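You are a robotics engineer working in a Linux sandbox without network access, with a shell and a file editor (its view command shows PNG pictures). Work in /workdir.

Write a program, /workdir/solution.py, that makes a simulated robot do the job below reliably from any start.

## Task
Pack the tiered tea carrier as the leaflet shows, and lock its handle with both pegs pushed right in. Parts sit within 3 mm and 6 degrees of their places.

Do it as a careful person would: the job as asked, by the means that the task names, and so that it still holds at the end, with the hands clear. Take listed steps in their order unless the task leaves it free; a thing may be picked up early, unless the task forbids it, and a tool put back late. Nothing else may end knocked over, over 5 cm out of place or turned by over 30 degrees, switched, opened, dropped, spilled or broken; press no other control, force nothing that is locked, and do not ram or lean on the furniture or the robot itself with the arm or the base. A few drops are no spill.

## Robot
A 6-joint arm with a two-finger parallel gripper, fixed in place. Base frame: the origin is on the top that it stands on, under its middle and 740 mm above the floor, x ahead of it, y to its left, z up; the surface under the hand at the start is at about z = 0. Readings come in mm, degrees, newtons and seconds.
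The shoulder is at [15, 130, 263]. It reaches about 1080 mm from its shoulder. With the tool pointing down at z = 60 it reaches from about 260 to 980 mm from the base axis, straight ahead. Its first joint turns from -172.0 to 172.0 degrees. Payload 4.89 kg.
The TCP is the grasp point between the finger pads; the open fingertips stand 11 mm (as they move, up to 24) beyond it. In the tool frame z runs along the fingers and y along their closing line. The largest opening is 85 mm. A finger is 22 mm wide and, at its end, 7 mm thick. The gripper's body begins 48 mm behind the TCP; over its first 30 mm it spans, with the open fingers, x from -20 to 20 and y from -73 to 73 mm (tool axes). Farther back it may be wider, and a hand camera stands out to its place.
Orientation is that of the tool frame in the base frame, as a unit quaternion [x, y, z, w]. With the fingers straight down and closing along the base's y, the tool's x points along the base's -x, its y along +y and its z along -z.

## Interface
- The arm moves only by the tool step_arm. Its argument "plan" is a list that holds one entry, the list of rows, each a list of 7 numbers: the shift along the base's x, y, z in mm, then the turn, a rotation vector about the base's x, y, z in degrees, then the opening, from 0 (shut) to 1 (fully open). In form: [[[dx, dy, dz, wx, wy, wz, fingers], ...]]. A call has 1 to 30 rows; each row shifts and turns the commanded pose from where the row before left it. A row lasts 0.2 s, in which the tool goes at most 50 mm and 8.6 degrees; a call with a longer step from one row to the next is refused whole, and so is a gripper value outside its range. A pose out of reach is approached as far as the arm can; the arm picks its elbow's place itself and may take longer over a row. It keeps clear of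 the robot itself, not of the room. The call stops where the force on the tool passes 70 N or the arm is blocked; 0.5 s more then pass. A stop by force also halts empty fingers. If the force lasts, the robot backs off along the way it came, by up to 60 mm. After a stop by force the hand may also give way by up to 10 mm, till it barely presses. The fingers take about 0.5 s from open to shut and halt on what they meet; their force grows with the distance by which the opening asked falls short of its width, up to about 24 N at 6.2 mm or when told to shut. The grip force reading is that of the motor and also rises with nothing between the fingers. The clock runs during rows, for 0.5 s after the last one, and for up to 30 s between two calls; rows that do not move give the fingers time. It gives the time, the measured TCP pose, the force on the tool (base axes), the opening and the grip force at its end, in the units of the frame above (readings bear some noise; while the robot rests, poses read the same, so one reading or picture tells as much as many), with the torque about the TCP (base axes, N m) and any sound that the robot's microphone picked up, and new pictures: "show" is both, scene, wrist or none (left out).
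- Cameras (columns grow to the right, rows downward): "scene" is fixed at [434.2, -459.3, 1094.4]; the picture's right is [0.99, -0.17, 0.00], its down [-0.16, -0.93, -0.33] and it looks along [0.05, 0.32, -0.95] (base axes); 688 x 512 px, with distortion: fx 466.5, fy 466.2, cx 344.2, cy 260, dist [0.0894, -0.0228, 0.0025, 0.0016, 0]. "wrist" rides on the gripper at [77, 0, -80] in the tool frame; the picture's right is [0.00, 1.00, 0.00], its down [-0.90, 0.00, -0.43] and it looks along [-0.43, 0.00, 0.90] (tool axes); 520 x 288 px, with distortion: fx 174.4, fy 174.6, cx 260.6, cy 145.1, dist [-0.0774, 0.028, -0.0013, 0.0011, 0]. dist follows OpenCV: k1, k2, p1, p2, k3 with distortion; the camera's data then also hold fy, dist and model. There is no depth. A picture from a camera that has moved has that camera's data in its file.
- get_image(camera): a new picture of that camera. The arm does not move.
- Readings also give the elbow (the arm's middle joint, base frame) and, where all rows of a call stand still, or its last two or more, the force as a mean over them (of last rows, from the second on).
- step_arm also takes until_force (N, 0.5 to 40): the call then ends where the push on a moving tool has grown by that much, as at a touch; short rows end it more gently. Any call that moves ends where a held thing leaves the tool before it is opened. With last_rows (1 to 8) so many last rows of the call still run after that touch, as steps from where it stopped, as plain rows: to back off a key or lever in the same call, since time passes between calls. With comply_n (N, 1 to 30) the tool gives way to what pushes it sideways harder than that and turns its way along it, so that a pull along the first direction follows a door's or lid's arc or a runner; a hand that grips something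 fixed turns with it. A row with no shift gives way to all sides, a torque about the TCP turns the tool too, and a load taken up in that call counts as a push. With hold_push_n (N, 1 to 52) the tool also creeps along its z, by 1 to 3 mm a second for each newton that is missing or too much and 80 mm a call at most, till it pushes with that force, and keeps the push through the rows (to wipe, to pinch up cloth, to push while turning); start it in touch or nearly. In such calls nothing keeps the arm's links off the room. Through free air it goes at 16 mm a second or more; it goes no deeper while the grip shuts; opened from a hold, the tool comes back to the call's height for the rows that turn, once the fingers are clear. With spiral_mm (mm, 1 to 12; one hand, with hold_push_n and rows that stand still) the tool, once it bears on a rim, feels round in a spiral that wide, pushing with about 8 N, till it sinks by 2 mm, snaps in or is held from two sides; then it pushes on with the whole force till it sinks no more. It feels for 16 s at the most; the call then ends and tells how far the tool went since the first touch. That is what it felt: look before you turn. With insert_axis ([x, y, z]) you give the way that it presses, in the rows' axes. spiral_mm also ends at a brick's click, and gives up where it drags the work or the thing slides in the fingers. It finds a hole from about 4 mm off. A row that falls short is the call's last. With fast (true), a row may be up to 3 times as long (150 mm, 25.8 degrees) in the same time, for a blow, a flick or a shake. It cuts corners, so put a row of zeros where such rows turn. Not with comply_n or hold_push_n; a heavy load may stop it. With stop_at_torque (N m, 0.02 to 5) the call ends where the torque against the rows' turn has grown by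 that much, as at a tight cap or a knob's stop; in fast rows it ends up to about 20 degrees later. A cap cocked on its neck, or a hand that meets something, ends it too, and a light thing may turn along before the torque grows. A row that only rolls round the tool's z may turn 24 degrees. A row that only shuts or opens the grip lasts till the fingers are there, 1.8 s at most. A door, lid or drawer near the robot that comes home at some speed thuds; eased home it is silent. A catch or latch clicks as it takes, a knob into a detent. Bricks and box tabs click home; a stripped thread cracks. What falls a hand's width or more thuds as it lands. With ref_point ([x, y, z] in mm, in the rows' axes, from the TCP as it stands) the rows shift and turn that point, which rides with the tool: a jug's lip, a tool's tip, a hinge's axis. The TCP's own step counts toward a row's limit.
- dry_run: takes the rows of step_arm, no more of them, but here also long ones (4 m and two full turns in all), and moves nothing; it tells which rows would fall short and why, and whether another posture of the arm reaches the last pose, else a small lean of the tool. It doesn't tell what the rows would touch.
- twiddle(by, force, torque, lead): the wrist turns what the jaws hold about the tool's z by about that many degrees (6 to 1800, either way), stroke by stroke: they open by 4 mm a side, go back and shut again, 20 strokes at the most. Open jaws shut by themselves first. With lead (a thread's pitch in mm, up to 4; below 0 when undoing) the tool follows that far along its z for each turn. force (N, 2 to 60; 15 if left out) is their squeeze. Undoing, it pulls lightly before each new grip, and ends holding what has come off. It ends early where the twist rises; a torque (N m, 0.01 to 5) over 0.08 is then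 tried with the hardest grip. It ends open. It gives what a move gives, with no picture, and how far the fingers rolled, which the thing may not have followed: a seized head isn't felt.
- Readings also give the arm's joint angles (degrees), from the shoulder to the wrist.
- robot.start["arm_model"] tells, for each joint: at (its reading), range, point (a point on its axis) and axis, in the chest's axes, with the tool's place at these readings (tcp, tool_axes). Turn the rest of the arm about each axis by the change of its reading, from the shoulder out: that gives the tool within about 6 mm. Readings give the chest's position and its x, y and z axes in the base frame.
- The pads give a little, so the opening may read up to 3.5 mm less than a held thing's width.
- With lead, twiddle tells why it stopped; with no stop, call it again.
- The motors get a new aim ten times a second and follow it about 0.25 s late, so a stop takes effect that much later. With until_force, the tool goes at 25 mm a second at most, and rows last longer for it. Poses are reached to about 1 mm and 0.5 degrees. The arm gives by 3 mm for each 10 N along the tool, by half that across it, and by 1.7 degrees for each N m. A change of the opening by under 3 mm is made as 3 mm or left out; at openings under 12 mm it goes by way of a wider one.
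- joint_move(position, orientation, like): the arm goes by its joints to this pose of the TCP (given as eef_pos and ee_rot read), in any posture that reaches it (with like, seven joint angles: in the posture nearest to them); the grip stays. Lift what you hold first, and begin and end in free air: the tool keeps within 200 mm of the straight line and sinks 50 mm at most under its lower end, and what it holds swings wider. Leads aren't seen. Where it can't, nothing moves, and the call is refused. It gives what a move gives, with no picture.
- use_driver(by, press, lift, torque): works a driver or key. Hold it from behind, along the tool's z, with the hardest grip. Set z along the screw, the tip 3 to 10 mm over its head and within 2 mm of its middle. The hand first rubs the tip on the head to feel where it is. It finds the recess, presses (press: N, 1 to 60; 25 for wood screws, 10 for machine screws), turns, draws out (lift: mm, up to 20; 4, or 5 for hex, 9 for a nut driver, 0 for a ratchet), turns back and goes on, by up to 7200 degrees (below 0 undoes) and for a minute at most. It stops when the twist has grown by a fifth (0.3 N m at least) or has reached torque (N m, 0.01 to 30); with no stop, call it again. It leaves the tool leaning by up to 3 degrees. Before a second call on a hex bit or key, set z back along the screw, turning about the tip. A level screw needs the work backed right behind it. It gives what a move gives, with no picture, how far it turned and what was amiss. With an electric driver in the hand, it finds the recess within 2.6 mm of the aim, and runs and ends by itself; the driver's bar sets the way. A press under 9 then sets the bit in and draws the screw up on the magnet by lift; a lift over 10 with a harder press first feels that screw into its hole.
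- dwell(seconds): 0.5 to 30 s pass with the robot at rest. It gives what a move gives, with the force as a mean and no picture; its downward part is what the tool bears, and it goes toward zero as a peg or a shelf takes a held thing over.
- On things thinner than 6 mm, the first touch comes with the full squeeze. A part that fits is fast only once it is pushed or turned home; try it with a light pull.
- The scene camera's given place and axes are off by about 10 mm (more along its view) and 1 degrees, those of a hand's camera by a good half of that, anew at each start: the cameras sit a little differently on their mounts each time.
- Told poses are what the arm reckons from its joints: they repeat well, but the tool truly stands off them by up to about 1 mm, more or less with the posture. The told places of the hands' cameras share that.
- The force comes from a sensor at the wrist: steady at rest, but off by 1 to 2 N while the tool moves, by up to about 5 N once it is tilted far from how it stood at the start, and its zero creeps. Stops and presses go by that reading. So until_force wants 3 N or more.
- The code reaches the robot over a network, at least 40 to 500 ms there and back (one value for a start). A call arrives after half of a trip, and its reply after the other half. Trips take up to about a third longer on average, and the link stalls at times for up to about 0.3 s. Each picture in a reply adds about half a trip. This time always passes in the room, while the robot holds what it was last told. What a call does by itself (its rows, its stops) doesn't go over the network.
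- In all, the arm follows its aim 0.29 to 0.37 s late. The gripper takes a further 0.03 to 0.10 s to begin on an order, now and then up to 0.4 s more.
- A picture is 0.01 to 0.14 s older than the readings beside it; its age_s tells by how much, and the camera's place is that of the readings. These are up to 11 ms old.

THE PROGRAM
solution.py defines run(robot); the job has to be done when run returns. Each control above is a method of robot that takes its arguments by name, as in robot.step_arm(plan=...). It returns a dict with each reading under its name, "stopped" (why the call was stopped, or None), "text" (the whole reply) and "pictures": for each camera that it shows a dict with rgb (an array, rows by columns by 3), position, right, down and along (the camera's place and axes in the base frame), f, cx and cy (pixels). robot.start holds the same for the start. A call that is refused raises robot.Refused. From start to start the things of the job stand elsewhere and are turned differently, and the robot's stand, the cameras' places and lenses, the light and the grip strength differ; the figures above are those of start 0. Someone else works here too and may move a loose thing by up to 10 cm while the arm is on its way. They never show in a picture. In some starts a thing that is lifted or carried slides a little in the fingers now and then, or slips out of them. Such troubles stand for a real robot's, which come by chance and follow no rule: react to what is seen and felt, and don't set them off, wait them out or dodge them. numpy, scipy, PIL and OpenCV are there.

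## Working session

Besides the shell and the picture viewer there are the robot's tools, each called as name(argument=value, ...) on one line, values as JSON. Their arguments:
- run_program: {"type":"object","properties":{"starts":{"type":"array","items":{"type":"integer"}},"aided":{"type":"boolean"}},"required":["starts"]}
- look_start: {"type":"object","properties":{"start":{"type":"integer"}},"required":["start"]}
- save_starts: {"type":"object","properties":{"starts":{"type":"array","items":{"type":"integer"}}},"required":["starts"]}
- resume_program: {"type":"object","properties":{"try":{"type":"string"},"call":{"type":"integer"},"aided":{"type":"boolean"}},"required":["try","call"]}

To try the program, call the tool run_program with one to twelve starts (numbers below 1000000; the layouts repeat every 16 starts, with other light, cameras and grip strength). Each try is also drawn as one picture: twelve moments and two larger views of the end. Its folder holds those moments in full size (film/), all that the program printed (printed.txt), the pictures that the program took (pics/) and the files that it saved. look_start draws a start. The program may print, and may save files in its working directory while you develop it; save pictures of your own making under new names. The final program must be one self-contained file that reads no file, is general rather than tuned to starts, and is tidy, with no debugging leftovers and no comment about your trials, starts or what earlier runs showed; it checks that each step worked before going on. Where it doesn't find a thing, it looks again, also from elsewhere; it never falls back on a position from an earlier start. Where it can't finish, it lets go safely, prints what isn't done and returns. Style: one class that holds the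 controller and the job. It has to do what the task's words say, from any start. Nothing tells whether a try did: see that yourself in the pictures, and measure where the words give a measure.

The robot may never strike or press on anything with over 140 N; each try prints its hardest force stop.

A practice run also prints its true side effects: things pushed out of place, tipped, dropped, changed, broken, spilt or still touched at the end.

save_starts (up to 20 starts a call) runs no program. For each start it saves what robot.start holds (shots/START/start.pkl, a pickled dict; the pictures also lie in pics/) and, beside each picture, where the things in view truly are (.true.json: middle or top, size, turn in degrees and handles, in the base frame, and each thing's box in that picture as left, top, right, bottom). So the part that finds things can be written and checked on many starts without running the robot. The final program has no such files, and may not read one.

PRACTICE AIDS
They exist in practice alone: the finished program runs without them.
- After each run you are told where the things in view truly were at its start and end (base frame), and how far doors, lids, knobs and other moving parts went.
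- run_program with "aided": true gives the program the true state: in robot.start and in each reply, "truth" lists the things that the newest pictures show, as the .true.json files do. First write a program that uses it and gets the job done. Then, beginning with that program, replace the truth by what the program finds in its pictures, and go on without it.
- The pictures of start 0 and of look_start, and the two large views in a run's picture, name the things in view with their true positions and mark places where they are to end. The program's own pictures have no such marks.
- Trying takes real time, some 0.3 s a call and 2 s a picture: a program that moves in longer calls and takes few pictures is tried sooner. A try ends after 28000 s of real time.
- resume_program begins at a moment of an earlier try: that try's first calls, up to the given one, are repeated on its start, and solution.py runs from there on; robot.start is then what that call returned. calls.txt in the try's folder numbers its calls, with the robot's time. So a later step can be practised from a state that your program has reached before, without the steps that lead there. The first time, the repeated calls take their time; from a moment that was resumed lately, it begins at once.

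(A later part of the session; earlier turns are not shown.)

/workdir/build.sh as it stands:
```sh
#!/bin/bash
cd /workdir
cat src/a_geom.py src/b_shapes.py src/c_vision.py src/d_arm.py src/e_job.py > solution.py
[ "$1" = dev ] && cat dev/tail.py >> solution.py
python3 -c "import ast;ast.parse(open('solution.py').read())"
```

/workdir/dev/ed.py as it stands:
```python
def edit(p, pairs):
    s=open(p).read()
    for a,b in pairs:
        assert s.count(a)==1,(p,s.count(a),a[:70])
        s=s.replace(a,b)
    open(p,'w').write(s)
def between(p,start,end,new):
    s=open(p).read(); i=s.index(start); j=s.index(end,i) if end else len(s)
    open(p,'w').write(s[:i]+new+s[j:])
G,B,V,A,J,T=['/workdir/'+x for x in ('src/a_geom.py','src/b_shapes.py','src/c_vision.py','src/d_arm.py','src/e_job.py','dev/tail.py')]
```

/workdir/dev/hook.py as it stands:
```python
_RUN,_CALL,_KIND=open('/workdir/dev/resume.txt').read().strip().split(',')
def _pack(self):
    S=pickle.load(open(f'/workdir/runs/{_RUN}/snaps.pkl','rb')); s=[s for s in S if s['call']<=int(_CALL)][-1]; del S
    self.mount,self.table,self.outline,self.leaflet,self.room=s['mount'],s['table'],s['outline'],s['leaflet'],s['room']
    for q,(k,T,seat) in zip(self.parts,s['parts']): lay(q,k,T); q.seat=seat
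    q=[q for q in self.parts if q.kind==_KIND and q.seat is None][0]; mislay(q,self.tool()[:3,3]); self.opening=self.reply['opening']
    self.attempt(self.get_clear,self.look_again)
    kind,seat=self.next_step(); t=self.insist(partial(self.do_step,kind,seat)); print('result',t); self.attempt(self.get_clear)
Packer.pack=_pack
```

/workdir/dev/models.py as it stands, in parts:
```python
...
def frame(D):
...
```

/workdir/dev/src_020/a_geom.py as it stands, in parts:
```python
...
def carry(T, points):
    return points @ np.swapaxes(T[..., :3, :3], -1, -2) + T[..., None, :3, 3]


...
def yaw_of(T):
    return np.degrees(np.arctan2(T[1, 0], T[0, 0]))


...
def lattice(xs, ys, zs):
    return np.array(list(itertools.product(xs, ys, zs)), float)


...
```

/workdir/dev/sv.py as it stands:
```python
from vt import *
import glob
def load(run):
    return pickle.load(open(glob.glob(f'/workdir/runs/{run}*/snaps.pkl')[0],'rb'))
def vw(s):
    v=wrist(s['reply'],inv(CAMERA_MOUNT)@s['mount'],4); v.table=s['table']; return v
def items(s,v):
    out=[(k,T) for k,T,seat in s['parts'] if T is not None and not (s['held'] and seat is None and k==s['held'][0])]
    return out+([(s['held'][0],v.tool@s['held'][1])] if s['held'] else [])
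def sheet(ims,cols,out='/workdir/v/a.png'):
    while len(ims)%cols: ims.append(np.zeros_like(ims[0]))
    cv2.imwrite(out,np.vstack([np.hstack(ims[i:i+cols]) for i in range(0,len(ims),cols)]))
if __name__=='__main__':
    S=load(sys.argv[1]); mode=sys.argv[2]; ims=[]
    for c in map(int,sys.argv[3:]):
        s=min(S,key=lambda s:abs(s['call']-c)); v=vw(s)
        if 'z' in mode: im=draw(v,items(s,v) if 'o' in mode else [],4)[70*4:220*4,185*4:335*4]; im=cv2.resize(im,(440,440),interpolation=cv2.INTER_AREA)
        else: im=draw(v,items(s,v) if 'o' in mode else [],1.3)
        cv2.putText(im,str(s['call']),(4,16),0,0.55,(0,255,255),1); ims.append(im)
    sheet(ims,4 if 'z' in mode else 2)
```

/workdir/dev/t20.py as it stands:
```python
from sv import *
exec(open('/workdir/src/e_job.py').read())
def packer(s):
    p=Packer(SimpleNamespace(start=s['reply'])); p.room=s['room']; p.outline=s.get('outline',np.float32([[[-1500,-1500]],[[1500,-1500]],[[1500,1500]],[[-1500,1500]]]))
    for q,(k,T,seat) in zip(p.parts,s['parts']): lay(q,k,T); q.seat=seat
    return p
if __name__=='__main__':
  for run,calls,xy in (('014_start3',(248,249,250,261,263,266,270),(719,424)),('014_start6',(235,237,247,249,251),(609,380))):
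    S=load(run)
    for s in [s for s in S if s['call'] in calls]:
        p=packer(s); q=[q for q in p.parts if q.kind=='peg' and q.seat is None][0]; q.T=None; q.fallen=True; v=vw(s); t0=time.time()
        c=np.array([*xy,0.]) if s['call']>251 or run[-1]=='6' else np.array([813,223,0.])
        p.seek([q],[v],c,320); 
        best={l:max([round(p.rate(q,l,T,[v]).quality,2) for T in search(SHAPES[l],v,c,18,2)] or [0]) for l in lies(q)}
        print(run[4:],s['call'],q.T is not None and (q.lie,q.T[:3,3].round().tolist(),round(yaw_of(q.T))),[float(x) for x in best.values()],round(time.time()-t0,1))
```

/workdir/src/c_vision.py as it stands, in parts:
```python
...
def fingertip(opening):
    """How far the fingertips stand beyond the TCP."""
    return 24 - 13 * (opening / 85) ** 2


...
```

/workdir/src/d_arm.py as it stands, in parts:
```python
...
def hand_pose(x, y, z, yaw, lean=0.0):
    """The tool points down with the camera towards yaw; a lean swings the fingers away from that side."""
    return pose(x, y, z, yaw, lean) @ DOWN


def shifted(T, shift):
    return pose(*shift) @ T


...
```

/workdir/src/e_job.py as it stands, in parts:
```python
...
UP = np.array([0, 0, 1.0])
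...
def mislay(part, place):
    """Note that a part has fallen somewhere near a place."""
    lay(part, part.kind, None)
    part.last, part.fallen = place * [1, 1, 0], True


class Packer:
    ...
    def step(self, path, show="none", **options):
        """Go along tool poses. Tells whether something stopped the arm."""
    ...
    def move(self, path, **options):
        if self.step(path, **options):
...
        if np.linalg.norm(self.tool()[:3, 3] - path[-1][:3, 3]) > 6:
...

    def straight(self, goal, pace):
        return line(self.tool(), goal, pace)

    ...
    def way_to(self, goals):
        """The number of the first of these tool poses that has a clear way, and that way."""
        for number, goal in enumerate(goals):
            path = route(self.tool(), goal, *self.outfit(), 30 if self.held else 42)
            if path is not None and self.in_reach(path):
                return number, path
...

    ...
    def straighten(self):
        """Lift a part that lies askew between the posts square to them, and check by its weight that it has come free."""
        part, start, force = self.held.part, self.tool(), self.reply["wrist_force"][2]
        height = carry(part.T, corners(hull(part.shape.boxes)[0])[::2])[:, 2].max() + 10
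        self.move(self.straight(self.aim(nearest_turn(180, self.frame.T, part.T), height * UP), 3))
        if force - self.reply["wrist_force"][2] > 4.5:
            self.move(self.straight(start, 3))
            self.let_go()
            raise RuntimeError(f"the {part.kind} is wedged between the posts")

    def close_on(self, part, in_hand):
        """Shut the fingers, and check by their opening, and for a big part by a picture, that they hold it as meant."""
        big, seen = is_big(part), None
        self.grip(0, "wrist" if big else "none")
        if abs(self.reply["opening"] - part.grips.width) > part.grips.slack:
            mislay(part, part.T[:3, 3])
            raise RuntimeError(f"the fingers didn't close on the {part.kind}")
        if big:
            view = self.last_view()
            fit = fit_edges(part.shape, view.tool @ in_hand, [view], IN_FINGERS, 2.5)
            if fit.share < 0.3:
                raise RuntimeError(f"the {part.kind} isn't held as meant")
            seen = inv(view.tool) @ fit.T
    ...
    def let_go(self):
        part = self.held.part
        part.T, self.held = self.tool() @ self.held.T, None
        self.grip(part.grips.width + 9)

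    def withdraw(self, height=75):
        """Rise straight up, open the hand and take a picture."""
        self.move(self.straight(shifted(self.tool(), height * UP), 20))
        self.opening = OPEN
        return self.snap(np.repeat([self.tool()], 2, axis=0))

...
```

resume_program(try="022_start52", call=109, aided=true)

```text
start 52: the program ran to its end; ended at 781 s after 180 calls; force stops 0; side effects: none; picture: runs/023_start52/film.png
truly, at the start (base frame, mm): carrier frame middle [543.0, 62.0, 84.0], turned 145.0 degrees; caddy tier middle [351.0, 172.0, 26.0], turned -109.0 degrees; green tea caddy middle [231.0, 262.0, 17.0], turned -46.0 degrees; yellow tea caddy middle [196.0, 378.0, 17.0], turned -78.0 degrees; cup tier middle [248.0, -25.0, 26.0], turned -29.0 degrees; tasting cup middle [639.0, -411.0, 17.0], turned -139.0 degrees; tasting cup middle [766.0, -393.0, 17.0], turned -90.0 degrees; tasting cup middle [824.0, -341.0, 17.0], turned 43.0 degrees; carrier lid middle [685.0, -106.0, 16.0], turned 85.0 degrees; carrier handle middle [389.0, -279.0, 26.0], turned 127.0 degrees; locking peg middle [554.0, -251.0, 10.0], turned 178.0 degrees; locking peg middle [617.0, -335.0, 10.0], turned -8.0 degrees
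truly, at the end (base frame, mm): carrier frame middle [542.0, 54.0, 84.0], turned 150.0 degrees; caddy tier middle [541.0, 54.0, 39.0], turned 150.0 degrees; green tea caddy middle [570.0, 38.0, 38.0], turned 65.0 degrees; yellow tea caddy middle [511.0, 72.0, 38.0], turned -52.0 degrees; cup tier middle [551.0, 72.0, 114.0], turned -26.0 degrees; tasting cup middle [639.0, -411.0, 17.0], turned -139.0 degrees; tasting cup middle [766.0, -393.0, 17.0], turned -90.0 degrees; tasting cup middle [824.0, -341.0, 17.0], turned 43.0 degrees; carrier lid middle [685.0, -106.0, 16.0], turned 85.0 degrees; carrier handle middle [389.0, -279.0, 26.0], turned 127.0 degrees; locking peg middle [554.0, -251.0, 10.0], turned 178.0 degrees; locking peg middle [617.0, -335.0, 10.0], turned -8.0 degrees; tea carrier leaflet middle [919.0, -14.0, 133.0], turned -45.0 degrees
result the cup tier is wedged between the posts
```

```bash
cd /workdir && cut -c1-130 runs/023_start52/log.txt | head -60; cat dev/resume.txt; ls dev/hook.py
```

```text
[14]  EXAM cup tier 4 r0.46 tilt 28 z 88 | true tilt 27 z 112 err (-27 -2 -2)
[20]  EXAM cup tier 4 r0.45 tilt 29 z 87 | true tilt 27 z 112 err (-27 1 -3)
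[26]  EXAM cup tier 4 r0.49 tilt 30 z 85 | true tilt 27 z 112 err (-25 -1 -5)
[82]  EXAM cup tier 4 r0.15 tilt 0 z 0 | true tilt 27 z 112 err (413 -191 -86)
[82] TROUBLE the cup tier can't be found
[86]  track cup True (-2.4 0.3 -0.0) 0.81
[86]  track cup True (-2.2 0.8 -0.0) 0.59
[98]  EXAM cup tier 4 r0.83 tilt 27 z 88 | true tilt 27 z 112 err (-0 -1 -1)
[98] hunted cup tier (537 76 88 149 27)
[99] GRASP cup tier 6 ('(2 459 118 149 -25 -11)', 1) cpu 0.3 t 544.7
[100]  track cup tier True (1.3 -0.3 -0.5) 0.35
[101]  track cup tier True (-0.3 -0.1 0.2) 0.29
[103]  closed 6.1 (0.5 -0.2 0.2) 0.63/91
[106] TROUBLE the cup tier is wedged between the posts
[110]  track cup tier True (-1.1 1.6 0.9) 0.26
[111] GRASP cup tier 6 ('(11 529 136 150 -26 -10)', 1) cpu 0.3 t 580.0
[112]  track cup tier True (0.3 -1.2 -0.2) 0.63
[113]  track cup tier True (0.0 -0.1 -0.0) 0.57
[115]  closed 6.1 (-0.2 -0.1 0.0) 0.65/91
[118] TROUBLE the cup tier is wedged between the posts
[122]  track cup tier True (1.9 4.2 3.1) 0.34
[123] GRASP cup tier 6 ('(11 530 140 152 -25 -13)', 1) cpu 0.3 t 614.1
[124]  track cup tier True (0.4 -0.4 0.1) 0.59
[125]  track cup tier True (0.2 0.1 0.1) 0.58
[127]  closed 6.1 (-0.2 -0.3 0.1) 0.71/94
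[130] TROUBLE the cup tier is wedged between the posts
[134]  track cup tier True (-0.5 0.6 -0.3) 0.3
[135] GRASP cup tier 6 ('(11 531 136 152 -25 -11)', 1) cpu 0.5 t 648.0
[136]  track cup tier True (0.5 -0.6 0.1) 0.59
[137]  track cup tier True (0.0 -0.1 0.0) 0.58
[139]  closed 6.1 (0.7 -0.5 -0.2) 0.65/91
[142] TROUBLE the cup tier is wedged between the posts
[146]  track cup tier True (-1.0 0.2 1.5) 0.33
[147] GRASP cup tier 6 ('(11 531 136 153 -25 -11)', 1) cpu 0.4 t 683.5
[148]  track cup tier True (0.7 -1.0 0.1) 0.57
[149]  track cup tier True (-0.0 0.1 -0.1) 0.54
[151]  closed 6.1 (0.9 -0.8 -0.5) 0.53/90
[154] TROUBLE the cup tier is wedged between the posts
[158]  track cup tier True (0.2 -0.5 1.8) 0.35
[159] GRASP cup tier 6 ('(11 529 137 153 -25 -11)', 1) cpu 0.4 t 718.7
[160]  track cup tier True (0.3 -0.3 0.0) 0.58
[161]  track cup tier True (0.1 -0.3 -0.0) 0.58
[163]  closed 6.1 (0.1 -0.3 0.1) 0.62/94
[166] TROUBLE the cup tier is wedged between the posts
[170]  track cup tier True (1.7 5.3 1.2) 0.34
[171] GRASP cup tier 6 ('(12 532 137 154 -26 -10)', 1) cpu 0.5 t 752.2
[172]  track cup tier True (0.6 -0.8 0.2) 0.57
[173]  track cup tier True (0.1 0.2 -0.0) 0.53
[175]  closed 6.1 (0.2 -0.2 -0.1) 0.78/90
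[178] TROUBLE the cup tier is wedged between the posts
[180] real 463 cpu 25
022_start52,109,cup tier
dev/hook.py
```

```bash
cd /workdir && python3 - <<'E'
exec(open('/workdir/dev/ed.py').read())
edit(J,[
('''            self.let_go()
            raise RuntimeError(f"the {part.kind} is wedged between the posts")
''','''            self.let_go()
            self.withdraw()
            self.press_down(part)
            raise RuntimeError(f"the {part.kind} is wedged between the posts")

    def press_down(self, part):
        """Press the highest corner of a wedged part down, lightly, with the shut fingertips."""
        corner = max(carry(part.T, lattice((-60, 60), (-54, 54), [part.shape.height])), key=lambda point: point[2])
        touches = [hand_pose(*corner + fingertip(0) * UP, yaw_of(part.T) + turn) for turn in (90, -90)]
        self.opening = 0
        number, path = self.way_to([shifted(touch, 30 * UP) for touch in touches])
        self.move(path)
        self.step(self.straight(shifted(touches[number], -35 * UP), 3), until_force=18)
        mislay(part, self.frame.T[:3, 3])
'''),
])
E
./build.sh dev
```

```text
(no output)
```

resume_program(try="022_start52", call=109, aided=true)

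```text
start 52: the program ran to its end; ended at 956 s after 248 calls; force stops 0; side effects: none; picture: runs/024_start52/film.png
truly, at the start (base frame, mm): carrier frame middle [543.0, 62.0, 84.0], turned 145.0 degrees; caddy tier middle [351.0, 172.0, 26.0], turned -109.0 degrees; green tea caddy middle [231.0, 262.0, 17.0], turned -46.0 degrees; yellow tea caddy middle [196.0, 378.0, 17.0], turned -78.0 degrees; cup tier middle [248.0, -25.0, 26.0], turned -29.0 degrees; tasting cup middle [639.0, -411.0, 17.0], turned -139.0 degrees; tasting cup middle [766.0, -393.0, 17.0], turned -90.0 degrees; tasting cup middle [824.0, -341.0, 17.0], turned 43.0 degrees; carrier lid middle [685.0, -106.0, 16.0], turned 85.0 degrees; carrier handle middle [389.0, -279.0, 26.0], turned 127.0 degrees; locking peg middle [554.0, -251.0, 10.0], turned 178.0 degrees; locking peg middle [617.0, -335.0, 10.0], turned -8.0 degrees
truly, at the end (base frame, mm): carrier frame middle [545.0, 61.0, 84.0], turned 147.0 degrees; caddy tier middle [545.0, 61.0, 39.0], turned 147.0 degrees; green tea caddy middle [573.0, 44.0, 38.0], turned 62.0 degrees; yellow tea caddy middle [516.0, 80.0, 38.0], turned -55.0 degrees; cup tier middle [556.0, 78.0, 113.0], turned -29.0 degrees; tasting cup middle [639.0, -411.0, 17.0], turned -139.0 degrees; tasting cup middle [766.0, -393.0, 17.0], turned -90.0 degrees; tasting cup middle [824.0, -341.0, 17.0], turned 43.0 degrees; carrier lid middle [685.0, -106.0, 16.0], turned 85.0 degrees; carrier handle middle [389.0, -279.0, 26.0], turned 127.0 degrees; locking peg middle [554.0, -251.0, 10.0], turned 178.0 degrees; locking peg middle [617.0, -335.0, 10.0], turned -8.0 degrees
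result the arm fell short
```

```bash
cd /workdir && cut -c1-170 runs/024_start52/log.txt | grep -v track | head -50; cd dev; export OMP_NUM_THREADS=1; python3 - <<'E'
from t20 import *
S=load('024_start52'); last=None
for s in S:
    t=[(t['centre'],t['tilt']) for t in s['reply'].get('truth',[]) if t['name']=='cup tier']
    if t!=last and t: print(s['call'],t,end='; '); last=t
E
```

```text
[14]  EXAM cup tier 4 r0.44 tilt 32 z 94 | true tilt 27 z 112 err (-31 -9 4)
[20]  EXAM cup tier 4 r0.45 tilt 28 z 88 | true tilt 27 z 112 err (-28 -1 -1)
[26]  EXAM cup tier 4 r0.48 tilt 27 z 88 | true tilt 27 z 112 err (-26 -3 -2)
[82]  EXAM cup tier 4 r0.20 tilt 0 z 0 | true tilt 27 z 112 err (443 -161 -86)
[82] TROUBLE the cup tier can't be found
[98]  EXAM cup tier 4 r0.81 tilt 27 z 88 | true tilt 27 z 112 err (-0 -1 -2)
[98] hunted cup tier (537 76 88 149 27)
[99] GRASP cup tier 6 ('(2 459 118 149 -25 -11)', 1) cpu 0.3 t 545.6
[103]  closed 6.1 (-0.4 -0.8 0.6) 0.51/91
[111] TROUBLE the cup tier is wedged between the posts
[126]  EXAM cup tier 4 r0.41 tilt 16 z 89 | true tilt 26 z 111 err (-11 26 3)
[132]  EXAM cup tier 4 r0.84 tilt 26 z 87 | true tilt 26 z 111 err (-0 -0 -1)
[132] hunted cup tier (539 75 87 149 26)
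[133] GRASP cup tier 6 ('(11 530 134 149 -24 -9)', 1) cpu 0.3 t 636.2
[137]  closed 6.1 (0.7 -0.4 -0.0) 0.79/94
[144] TROUBLE the arm fell short
[150] GRASP cup tier 6 ('(11 532 136 150 -24 -10)', 1) cpu 0.4 t 681.4
[154]  closed 6.1 (0.4 -0.1 -0.1) 0.68/90
[161] TROUBLE the arm fell short
[178]  EXAM cup tier 4 r0.83 tilt 26 z 88 | true tilt 26 z 112 err (-1 0 -1)
[179] GRASP cup tier 6 ('(11 535 135 150 -24 -10)', 1) cpu 0.4 t 754.8
[183]  closed 6.1 (0.0 0.1 0.3) 0.89/94
[190] TROUBLE the arm fell short
[196] GRASP cup tier 6 ('(11 535 136 150 -24 -10)', 1) cpu 0.4 t 799.3
[200]  closed 6.1 (0.0 -0.4 -0.3) 0.66/91
[207] TROUBLE the arm fell short
[213] GRASP cup tier 6 ('(12 536 138 -31 16 9)', 1) cpu 0.4 t 845.0
[218]  closed 6.1 (-0.0 -0.8 0.4) 0.56/68
[226] TROUBLE the arm fell short
[232] GRASP cup tier 6 ('(12 539 138 -31 17 9)', 1) cpu 0.3 t 902.7
[237]  closed 6.1 (-0.5 -0.0 0.1) 0.63/67
[245] TROUBLE the arm fell short
[248] real 585 cpu 29
4 [([544.0, 67.0, 112.0], 27)]; 103 [([544.0, 67.0, 112.0], 28)]; 108 [([546.0, 67.0, 112.0], 27)]; 116 [([546.0, 67.0, 111.0], 26)]; 137 [([546.0, 66.0, 111.0], 26)]; 142 [([547.0, 67.0, 113.0], 28)]; 149 [([548.0, 67.0, 111.0], 26)]; 154 [([548.0, 68.0, 111.0], 26)]; 159 [([550.0, 70.0, 114.0], 28)]; 166 [([551.0, 70.0, 112.0], 26)]; 188 [([551.0, 70.0, 113.0], 27)]; 195 [([551.0, 70.0, 112.0], 26)]; 205 [([552.0, 73.0, 113.0], 27)]; 212 [([552.0, 73.0, 112.0], 26)]; 218 [([552.0, 74.0, 112.0], 26)]; 223 [([554.0, 75.0, 113.0], 27)]; 231 [([554.0, 75.0, 113.0], 26)]; 242 [([555.0, 78.0, 114.0], 27)]; 
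```

```bash
cd /workdir && ls && ls dev src && wc -l src/* && cat build.sh && grep -n "press_down\|withdraw" src/*.py
```

```text
build.sh
dev
pics
runs
shots
solution.py
src
start0
v
dev:
base.py
crop.py
data.py
drops.py
dry.pkl
ed.py
ex1.py
ex2.py
ex3.py
ex4.py
fake.py
fit1.pkl
fit2.pkl
fitdim.py
hook.py
hook_drop.py
hook_dropdata.py
hook_resume.py
hook_seat.py
hook_tilt.py
kin.py
lay.py
models.py
mont.py
mounts.pkl
p1.py
p2.py
p3.py
resume.txt
sol_014.py
src_014
src_017
src_020
sum.sh
sv.py
t1.py
t10.py
t11.py
t12.py
t13.py
t14.py
t15.py
t16.py
t17.py
t18.py
t19.py
t2.py
t20.py
t21.py
t22.py
t23.py
t24.py
t25.py
t26.py
t27.py
t28.py
t29.py
t3.py
t30.py
t31.py
t32.py
t33.py
t34.py
t35.py
t36.py
t37.py
t38.py
t39.py
t4.py
t40.py
t41.py
t42.py
t43.py
t5.py
t6.py
t7.py
t8.py
t9.py
tail.py
vt.py

src:
a_geom.py
b_shapes.py
c_vision.py
d_arm.py
e_job.py
   78 src/a_geom.py
  225 src/b_shapes.py
  497 src/c_vision.py
  279 src/d_arm.py
  785 src/e_job.py
 1864 total
#!/bin/bash
cd /workdir
cat src/a_geom.py src/b_shapes.py src/c_vision.py src/d_arm.py src/e_job.py > solution.py
[ "$1" = dev ] && cat dev/tail.py >> solution.py
python3 -c "import ast;ast.parse(open('solution.py').read())"
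src/e_job.py:447:            self.withdraw()
src/e_job.py:448:            self.press_down(part)
src/e_job.py:451:    def press_down(self, part):
src/e_job.py:506:    def withdraw(self, height=75):
src/e_job.py:535:        self.withdraw()
src/e_job.py:652:        if not self.sits(part, seat, self.withdraw()):
src/e_job.py:690:            out = self.peg_gap(part, seat, self.withdraw(50))
```

```bash
cd /workdir && cat src/e_job.py | sed -n 1,420p
```

```text
# ---------------------------------------------------------------- the job

OPEN = 85.0
WHOLE_TABLE = np.array([SHOULDER[0], 0, 0]), 1100
SURE, LIKELY, CONFIRMED, LYING_THERE = 0.55, 0.36, 0.28, 0.55
IN_FINGERS, SLIDING = (1.5, 1.5, 0.01, 0.01, 0.01, 1.5), (0.5, 0.5, 4, 0.01, 0.01, 3)
TRIES = 8
OVER_POSTS = 192
UP = np.array([0, 0, 1.0])


def new_part(kind):
    """lie: how it lies, which is its kind while it is upright; T: its pose, if known; last: where it was last;
    grips: the ways to hold it that were last chosen from; seat: its pose in the frame, once it is packed."""
    return SimpleNamespace(kind=kind, lie=kind, shape=SHAPES[kind], T=None, last=None, fallen=False, grips=None, seat=None)


def lay(part, lie, T):
    part.lie, part.shape, part.T = lie, SHAPES[lie], T


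def is_big(part):
    return SHAPES[part.kind].period == 180


def is_ready(part):
    """Whether a part can go straight to its seat: upright, and if it is small, on the table."""
    return part.lie == part.kind and (is_big(part) or part.T[2, 3] < 2)


def mislay(part, place):
    """Note that a part has fallen somewhere near a place."""
    lay(part, part.kind, None)
    part.last, part.fallen = place * [1, 1, 0], True


class Packer:
    def __init__(self, robot):
        self.robot = robot
        self.reply = robot.start
        self.opening = OPEN
        self.mount = CAMERA_MOUNT
        self.table = None
        self.outline = None
        self.leaflet = None
        self.room = []
        self.frame = new_part("frame")
        self.frame.seat = np.eye(4)
        self.parts = [self.frame] + [new_part(kind) for kind, _ in STEPS]
        self.held = None

    # ------------------------------------------------------------ moving

    def tool(self):
        T = pose(*self.reply["eef_pos"])
        T[:3, :3] = Rotation.from_quat(self.reply["ee_rot"]).as_matrix()
        return T

    def rows(self, path):
        path = np.concatenate([self.tool()[None], path])
        turn = Rotation.from_matrix(path[1:, :3, :3] @ np.swapaxes(path[:-1, :3, :3], 1, 2)).as_rotvec(degrees=True)
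        return np.c_[np.diff(path[:, :3, 3], axis=0), turn, np.full(len(turn), self.opening / OPEN)].tolist()

    def step(self, path, show="none", **options):
        """Go along tool poses. Tells whether something stopped the arm."""
        rows = self.rows(path)
        while rows:
            self.reply = self.robot.step_arm(plan=[rows[:30]], show="none" if rows[30:] else show, **options)
            rows = rows[30:]
            if self.held and self.reply["opening"] < self.held.part.grips.width * 0.7 - 2.5:
                self.lose()
            if self.reply["stopped"]:
                return True
        return False

    def lose(self):
        """Note that the held part has slipped out. Right over its seat, it has most likely fallen into it."""
        part, T, self.held = self.held.part, self.tool() @ self.held.T, None
        mislay(part, T[:3, 3])
        target = self.target(*self.next_step())
        if part.kind != "peg" and gap(T, target) < 25:
            part.T = nearest_turn(part.shape.period, target, T)
        raise RuntimeError(f"the {part.kind} slipped out of the fingers")

    def move(self, path, **options):
        if self.step(path, **options):
            raise RuntimeError(f"the arm was stopped ({self.reply['stopped']})")
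        if np.linalg.norm(self.tool()[:3, 3] - path[-1][:3, 3]) > 6:
            raise RuntimeError("the arm fell short")

    def straight(self, goal, pace):
        return line(self.tool(), goal, pace)

    def grip(self, opening, show="none"):
        self.opening = opening
        self.step([self.tool()], show)

    def in_reach(self, path):
        every = len(path) // 29 + 1
        return "would fall short" not in self.robot.dry_run(plan=[self.rows(path[::-every][::-1])])

    def obstacles(self, close=None, without=None):
        """Everything known to stand on the table. The hand may come close to the carrier and to one more part."""
        return self.room + [(part.shape.boxes, part.T, 0.3 if part is close or part.seat is not None else 5)
                            for part in self.parts if part.T is not None and part is not without]

    def outfit(self):
        """The fingers' opening, the obstacles and the load, as the checks of a path take them."""
        if not self.held:
            return self.opening, self.obstacles(), None
        part = self.held.part
        others = self.obstacles(without=part)
        return part.grips.width, others, (part.shape.boxes, self.held.T, others)

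    def way_to(self, goals):
        """The number of the first of these tool poses that has a clear way, and that way."""
        for number, goal in enumerate(goals):
            path = route(self.tool(), goal, *self.outfit(), 30 if self.held else 42)
            if path is not None and self.in_reach(path):
                return number, path
        raise RuntimeError("there is no clear way")

    # ------------------------------------------------------------ looking

    def snap(self, path, **options):
        """A picture from the hand, at rest after a move."""
        self.move([*path, path[-1]], show="wrist", **options)
        return self.last_view()

    def last_view(self):
        picture, tool = self.reply["pictures"]["wrist"], pose(*self.reply["eef_pos"])
        tool[:3, :3] = (camera_pose(picture) @ inv(CAMERA_MOUNT))[:3, :3]
        view = make_view(picture, tool @ self.mount)
        view.tool = tool
        mask_hand(view, self.reply["opening"], 9 if self.mount is CAMERA_MOUNT else 4)
        view.table = table_tone(view) if self.table is None else self.table
        return view

    def overview(self):
        picture = self.robot.get_image(camera="scene")["pictures"]["scene"]
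        view = make_view(picture, camera_pose(picture))
        view.table = table_tone(view)
        return view

    def look_at(self, point, distance, yaw=None, slant=np.eye(4)):
        """A picture of a point from about above it, or at a slant, with the camera towards yaw as far as can be."""
        now = polar(self.tool())[3]
        goals, costs = [], []
        for turn, lean, farther in itertools.product(range(-180, 180, 20), (-12, -27, 3, 18, -42), (0, 60, 130)):
            T = pose(*point) @ slant @ hand_pose(0, 0, 0, (now if yaw is None else yaw) + turn, lean)
            goals.append(T @ pose(pitch=-13) @ pose(z=-distance - farther) @ pose(pitch=13) @ pose(*-CAMERA_MOUNT[:3, 3]))
            costs.append(abs(turn) / (150 if yaw is None else 30) + ((lean + 12) / 20) ** 2 + farther / 50)
        self.opening = OPEN
        costs = costs + 3 * crowding(clearances(np.array(goals), *self.outfit()) - 8)
        for boxes, place, _ in self.obstacles():
            costs += 3 * blocked((inv(place) @ goals @ CAMERA_MOUNT)[:, :3, 3], carry(inv(place), point[None])[0], boxes, 0)
        return self.snap(self.way_to(cheapest(goals, costs, 8))[1])

    def look_round(self, point, distance, slant, sides):
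        """Slanting pictures of a point from those of some sides that the hand can get to."""
        views = []
        for side in polar(self.tool())[3] + np.array(sides):
            self.attempt(lambda: views.append(self.look_at(point, distance, None, pose(yaw=side, pitch=slant) @ pose(yaw=-side))))
        return views

    def survey(self):
        """Pictures of the whole table from high up, all round the middle of the scene camera's view."""
        camera = camera_pose(self.robot.start["pictures"]["scene"])
        middle = polar(camera @ pose(z=-camera[2, 3] / camera[2, 2]))[0]
        views = []
        for aside, radius, height, turn in ((-35, 480, 380, 180), (0, 500, 380, 180), (35, 460, 380, 180),
                                            (45, 400, 340, 90), (5, 400, 340, 45), (-40, 400, 340, 20)):
            goals = from_polar([(bearing, radius + farther, height, bearing + turn, -10, 0)
                                for bearing in middle + aside * np.array([1, 0.7, 0.4, 0]) for farther in (0, 60, 120)])
            views.append(self.snap(self.way_to(goals[clearances(goals, OPEN, []).min(1) > 5])[1]))
        return views

    def learn_mount(self, views, known):
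        """Calibrate the hand's camera on big parts; known: their kinds and rough poses."""
        fits = []
        for kind, T in known:
            shape, matches = SHAPES[kind], []
            for view in (view for view in views if shown(shape, T, view) > 0.6):
                starts = [T] + [nearest_turn(180, near, T) for near in search(shape, view, T[:3, 3], 24, 1)]
                fit = max((fit_edges(shape, start, [view]) for start in starts), key=lambda fit: fit.share)
                matches += fit.matches if fit.share > 0.55 else []
            if len(matches) > 1:
                fits.append(SimpleNamespace(shape=shape, T=T, matches=matches))
        self.mount = calibrate(fits, views, self.mount)

    def on_table(self, point, margin=-15):
        return cv2.pointPolygonTest(self.outline, (float(point[0]), float(point[1])), True) > margin

    def is_free(self, kind, T):
        """Whether a part could stand there, with all else that is known."""
        others = [(boxes, place, 0) for boxes, place, _ in self.obstacles()] + [(PLATE, np.eye(4), 0)]
        boxes = SHAPES[kind].boxes
        return self.on_table(T[:3, 3]) and body_gaps(T[None], boxes if kind == "frame" or T[2, 3] > 2 else hull(boxes), others).min() > -6

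    def rate(self, part, T, views):
        """Judge a guess at where a part stands, minding what its neighbours hide."""
        return judge(part.kind, T, views, [(other.shape.boxes, other.T) for other in self.parts
                                           if other is not part and other.T is not None and gap(other.T, T) < 260])

    def seek(self, parts, views, centre, radius):
        """Look for parts that are alike and stand on the table."""
        kind, fits = parts[0].kind, []
        for view in [*views, None]:
            for T in search(SHAPES[kind], view, centre, radius, 4) if view else ():
                if self.is_free(kind, T) and all(gap(T, fit.T) > 8 for fit in fits if fit.quality > LIKELY):
                    fits.append(self.rate(parts[0], T, views))
            for fit in sorted(fits, key=lambda fit: -fit.quality):
                if fit.quality > (SURE if view else LIKELY) and self.is_free(kind, fit.T):
                    parts.pop().T = fit.T
                    if not parts:
                        return

    def seek_all(self, views):
        for kind in KINDS:
            if missing := [part for part in self.parts if part.kind == kind and part.T is None]:
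                self.seek(missing, views, *WHOLE_TABLE)

    def mind_leaflet(self, views, centre, radius):
        """Look for the leaflet, so as to keep clear of it and of the wall behind it. Tells whether it was seen."""
        leaflet = find_leaflet(views, centre, radius)
        if leaflet is not None:
            self.leaflet, self.room = leaflet, [(LEAFLET[0], leaflet @ LEAFLET[1], 14), (BEHIND_LEAFLET, leaflet, 14)]
        return leaflet is not None

    def take_stock(self):
        """Find the leaflet and every part, and calibrate the hand's camera on the way."""
        views = self.survey()
        self.table = np.median([view.table for view in views], axis=0)
        for view in views:
            view.table = self.table
        rough = [(kind, best_guess(kind, views, *WHOLE_TABLE)) for kind in ("frame", "caddy tier", "lid", "handle")]
        self.learn_mount(views, [(kind, T) for kind, T in rough if T is not None])
        scene = self.overview()
        self.outline = table_outline(views + [scene])
        if not self.mind_leaflet([scene], WHOLE_TABLE[0], 1300):
            self.mind_leaflet(views, WHOLE_TABLE[0], 1300)
        self.seek_all(views)
        if self.room:
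            self.attempt(lambda: views.append(self.look_at((self.leaflet @ pose(y=-130))[:3, 3], 380)))
            self.mind_leaflet(views, self.leaflet[:3, 3], 80)
        if self.frame.T is None:
            self.hunt(self.frame)
        bearing = polar(self.frame.T)[0]
        views += [self.look_at(self.frame.T[:3, 3] + 40 * UP, 260, bearing + turn) for turn in (30, 120, 210, 300)]
        self.learn_mount(views, [(part.kind, part.T) for part in self.parts if part.T is not None and is_big(part)])
        for part in self.parts:
            if part.T is not None:
                part.T = judge(part.kind, part.T, views).T
        self.seek_all(views)

    def surroundings(self, without):
        """The table's outline, and the lumps of all that is known but one part, in the base frame, the small things first."""
        others = sorted((part for part in self.parts if part is not without and part.T is not None), key=lambda part: part.shape.size)
        leaflet = [carry(self.leaflet, LEAFLET_TILES)] if self.room else []
        return SimpleNamespace(outline=self.outline, things=[carry(part.T, part.shape.lumps) for part in others] + leaflet)

    def examine(self, part, spot, views):
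        """Look closely at a spot from three sides. Tells whether the part lies there, and if so notes how."""
        before, part.T = part.T, level_pose(part.shape, spot, 0)
        views = views + self.look_round(spot, 110 + 1.2 * part.shape.size, 35, (0, 120, 240))
        part.T, fit = before, find_lie(part.kind, views, self.surroundings(part), spot)
        if fit.rating < LYING_THERE + 0.2 * is_big(part):
            return False
        shape = SHAPES[fit.lie]
        if min(carry(fit.T, shape.lumps)[..., 2].min(), body_gaps(fit.T[None], shape.boxes, self.obstacles(without=part)).min()) > 9:
            return False
        leans = is_big(part) and tilt_of(fit.T) > 2
        lay(part, fit.lie, fit.T if leans else level_pose(shape, carry(fit.T, shape.middle[None])[0], yaw_of(fit.T)))
        return True

    def look_for(self, part, place):
        """Look for a part round a place. One that has fallen may lie in any way, also on another part."""
        views = [self.look_at(place, 330)]
        self.seek([part], views, place, 320)
        kind, seat = self.next_step()
        if part.T is None and part.fallen and part.kind == kind != "peg":
            self.seek([part], views, self.frame.T[:3, 3] + seat[2, 3] * UP, 50)
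        if part.T is None or (part.fallen and not is_big(part) and part.T[2, 3] < 2):
            views += self.look_round(place, 330, 20, (90, -90))
            known = self.surroundings(part)
            spots = locate(part.shape, [make_mask(part.kind, view, known) for view in views], known, place, 300, 3)
            if part.fallen and is_big(part) and gap(pose(*place), self.frame.T) < 100:
                spots = [self.frame.T[:3, 3] + (seat[2, 3] + 25 + part.shape.middle[2]) * UP] * 2 + spots
            any(self.examine(part, spot, views[:1]) for spot in spots if self.on_table(spot))

    def hunt(self, part):
        """Look for a part where it was last, then where the scene camera hints at it, then all over the table."""
        def places():
            if part.last is not None:
                yield part.last
            for T in search(SHAPES[part.kind], self.overview(), *WHOLE_TABLE, 6):
                if self.is_free(part.kind, T):
                    yield T[:3, 3]
            for place in lattice(*[range(-1050, 1051, 300)] * 2, [0]):
                if self.on_table(place, 60) and np.linalg.norm(place) > 300:
                    yield place

        for place in places():
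            self.attempt(partial(self.look_for, part, place))
            if part.T is not None:
                return
        raise RuntimeError(f"the {part.kind} can't be found")

    def track(self, part, views):
        """Measure a loose part anew; it may have been moved. Tells whether it still lies about as it did."""
        before = part.T
        if part.lie != part.kind:
            middle = carry(before, part.shape.middle[None])[0]
            if overlap(part.shape, before, [close_up(make_mask(part.kind, views[-1], self.surroundings(part)), middle, 2 * part.shape.size)]) < 0.45:
                mislay(part, middle)
            return part.T is not None
        fits = [self.rate(part, before, views)]
        if fits[0].quality < SURE:
            fits += [self.rate(part, T, views) for T in search(part.shape, views[-1], before[:3, 3], 18, 2)]
        fit = max(fits, key=lambda fit: fit.quality)
        if fit.quality > (CONFIRMED if is_ready(part) else CONFIRMED / 2):
            part.T = nearest_turn(part.shape.period, fit.T, before)
        else:
            part.T, part.last = None, before[:3, 3] * [1, 1, 0]
            self.seek([part], views[-1:], part.last, 130)
        return part.T is not None and gap(part.T, before) < 12 and abs(wrap(yaw_of(part.T) - yaw_of(before))) < 12

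    def look_again(self):
        """After a mishap, measure anew the loose parts below the empty hand: one may have been knocked or moved."""
        below = self.tool()
        near = [part for part in self.parts if part.seat is None and part.T is not None and is_ready(part) and gap(part.T, below) < 200]
        if near and not self.held:
            views = [self.look_at(below[:3, 3] * [1, 1, 0], 330)]
            for part in near:
                self.track(part, views)
            for part in near:
                if part.T is None:
                    self.look_for(part, part.last)

    def packed(self):
        return [part for part in self.parts if part.seat is not None]

    def next_step(self):
        return STEPS[len(self.packed()) - 1]

    def carrier(self):
        """The frame and all that is packed in it, as one shape."""
        return joined([(part.shape, part.seat) for part in self.packed()])

    def set_frame(self, T):
        for part in self.packed():
            part.T = T @ part.seat

    def track_carrier(self, view, screens=()):
        """Measure the carrier anew; it may have been nudged or moved. Tells whether the picture confirms a pose."""
        carrier, before = self.carrier(), self.frame.T
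        fit = fit_edges(carrier, before, [view], (1, 1, 0.3, 0.05, 0.05, 0.5), screens=screens)
        if fit.share < 0.6 and fit.count > 40:
            starts = [before @ pose(*shift) for shift in lattice((-16, -8, 0, 8, 16), (-4, 4), [0])]
            starts += search_edges(carrier, before, view, screens, 8)
            other = max((fit_edges(carrier, T, [view], screens=screens) for T in starts), key=lambda fit: fit.share * min(fit.count, 120))
            if other.share > fit.share + 0.12 and other.count > max(40, 0.6 * min(fit.count, 120)):
                fit = other
        if fit.share > 0.45:
            self.set_frame(fit.T)
        return fit.share > 0.45 and fit.count > 40

    def track_held(self, view):
        """Measure how a big held part has slid down or turned in the fingers. A small one is only felt."""
        held, screens = self.held, [(self.carrier().boxes, self.frame.T)]
        if held.seen is None:
            return
        before = view.tool @ held.seen
        fits = [fit_edges(held.part.shape, before @ pose(z=-slide, yaw=turn), [view], SLIDING, 2.5, screens)
                for slide in (0, 3, 6) for turn in ((0, -4, 4, -8, 8) if held.part.kind == "lid" else (0,))]
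        fit = max(fits, key=lambda fit: fit.share + 0.1 * (fit is fits[0]))
        if fit.share < 0.28:
            self.get_clear()
            self.put_back()
            raise RuntimeError(f"the {held.part.kind} has slid too far in the fingers")
        if fit.share > 0.45:
            moved = inv(before) @ fit.T
            slip = pose(z=moved[2, 3], yaw=yaw_of(moved))
            held.T, held.seen = held.T @ slip, held.seen @ slip

    # ------------------------------------------------------------ taking a part

    def way_in(self, grasp, part):
        """The pose from which the open hand looks at a part and goes straight for it."""
        for hover in (grasp @ pose(z=-85), shifted(grasp @ pose(z=-40), 45 * UP), shifted(grasp, 80 * UP), grasp @ pose(z=-55)):
            if clearances(line(grasp, hover, 10, True), part.grips.wide, self.obstacles(part)).min() > 0:
                return hover
        return None

    def put_costs(self, part, puts):
        """How well the hand fits at these tool poses, and on the way down to them, with the fingers eased."""
        opening, others, flat = part.grips.width + 9, self.obstacles(without=part), puts.reshape(-1, 4, 4)
        gaps = np.min([clearances(shifted(flat, lift * UP), opening, others) for lift in (0, 25, 60, 110)], axis=0)
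        return crowding(gaps).reshape(puts.shape[:-2])

    def choose_grasp(self, part, grips, targets):
        """The best of these ways to hold a part that suits both its place and one of the targets, or None."""
        part.grips, sides, others = grips, part.T @ turns(part.shape.period), self.obstacles(without=part)
        takes = sides[:, None] @ grips.poses
        puts = self.put_costs(part, targets[:, None] @ grips.poses)
        costs = crowding(clearances(takes.reshape(-1, 4, 4), grips.wide, self.obstacles(part))).reshape(len(sides), -1)
        costs += puts.min(0) + grips.costs + 0.15 * (1 - takes[..., :3, 0] @ self.tool()[:3, 0])
        for side, i in cheapest(list(np.ndindex(costs.shape)), costs.ravel(), 20):
            grasp = takes[side, i]
            hover = self.way_in(grasp, part)
            shifts = None if hover is None else way_out(grasp, 45, grips.width, others, (part.shape.boxes, inv(grips.poses[i]), others))
            path = None if shifts is None else route(self.tool(), hover, grips.wide, self.obstacles(), None, 42)
            if path is not None and self.in_reach(np.r_[path, [grasp], [shifted(grasp, shift) for shift in shifts]]):
                part.T = sides[side]
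                return SimpleNamespace(part=part, path=path, hold=grips.poses[i], back=inv(grasp) @ hover, shifts=shifts)
        return None

    def pick(self, plan):
```

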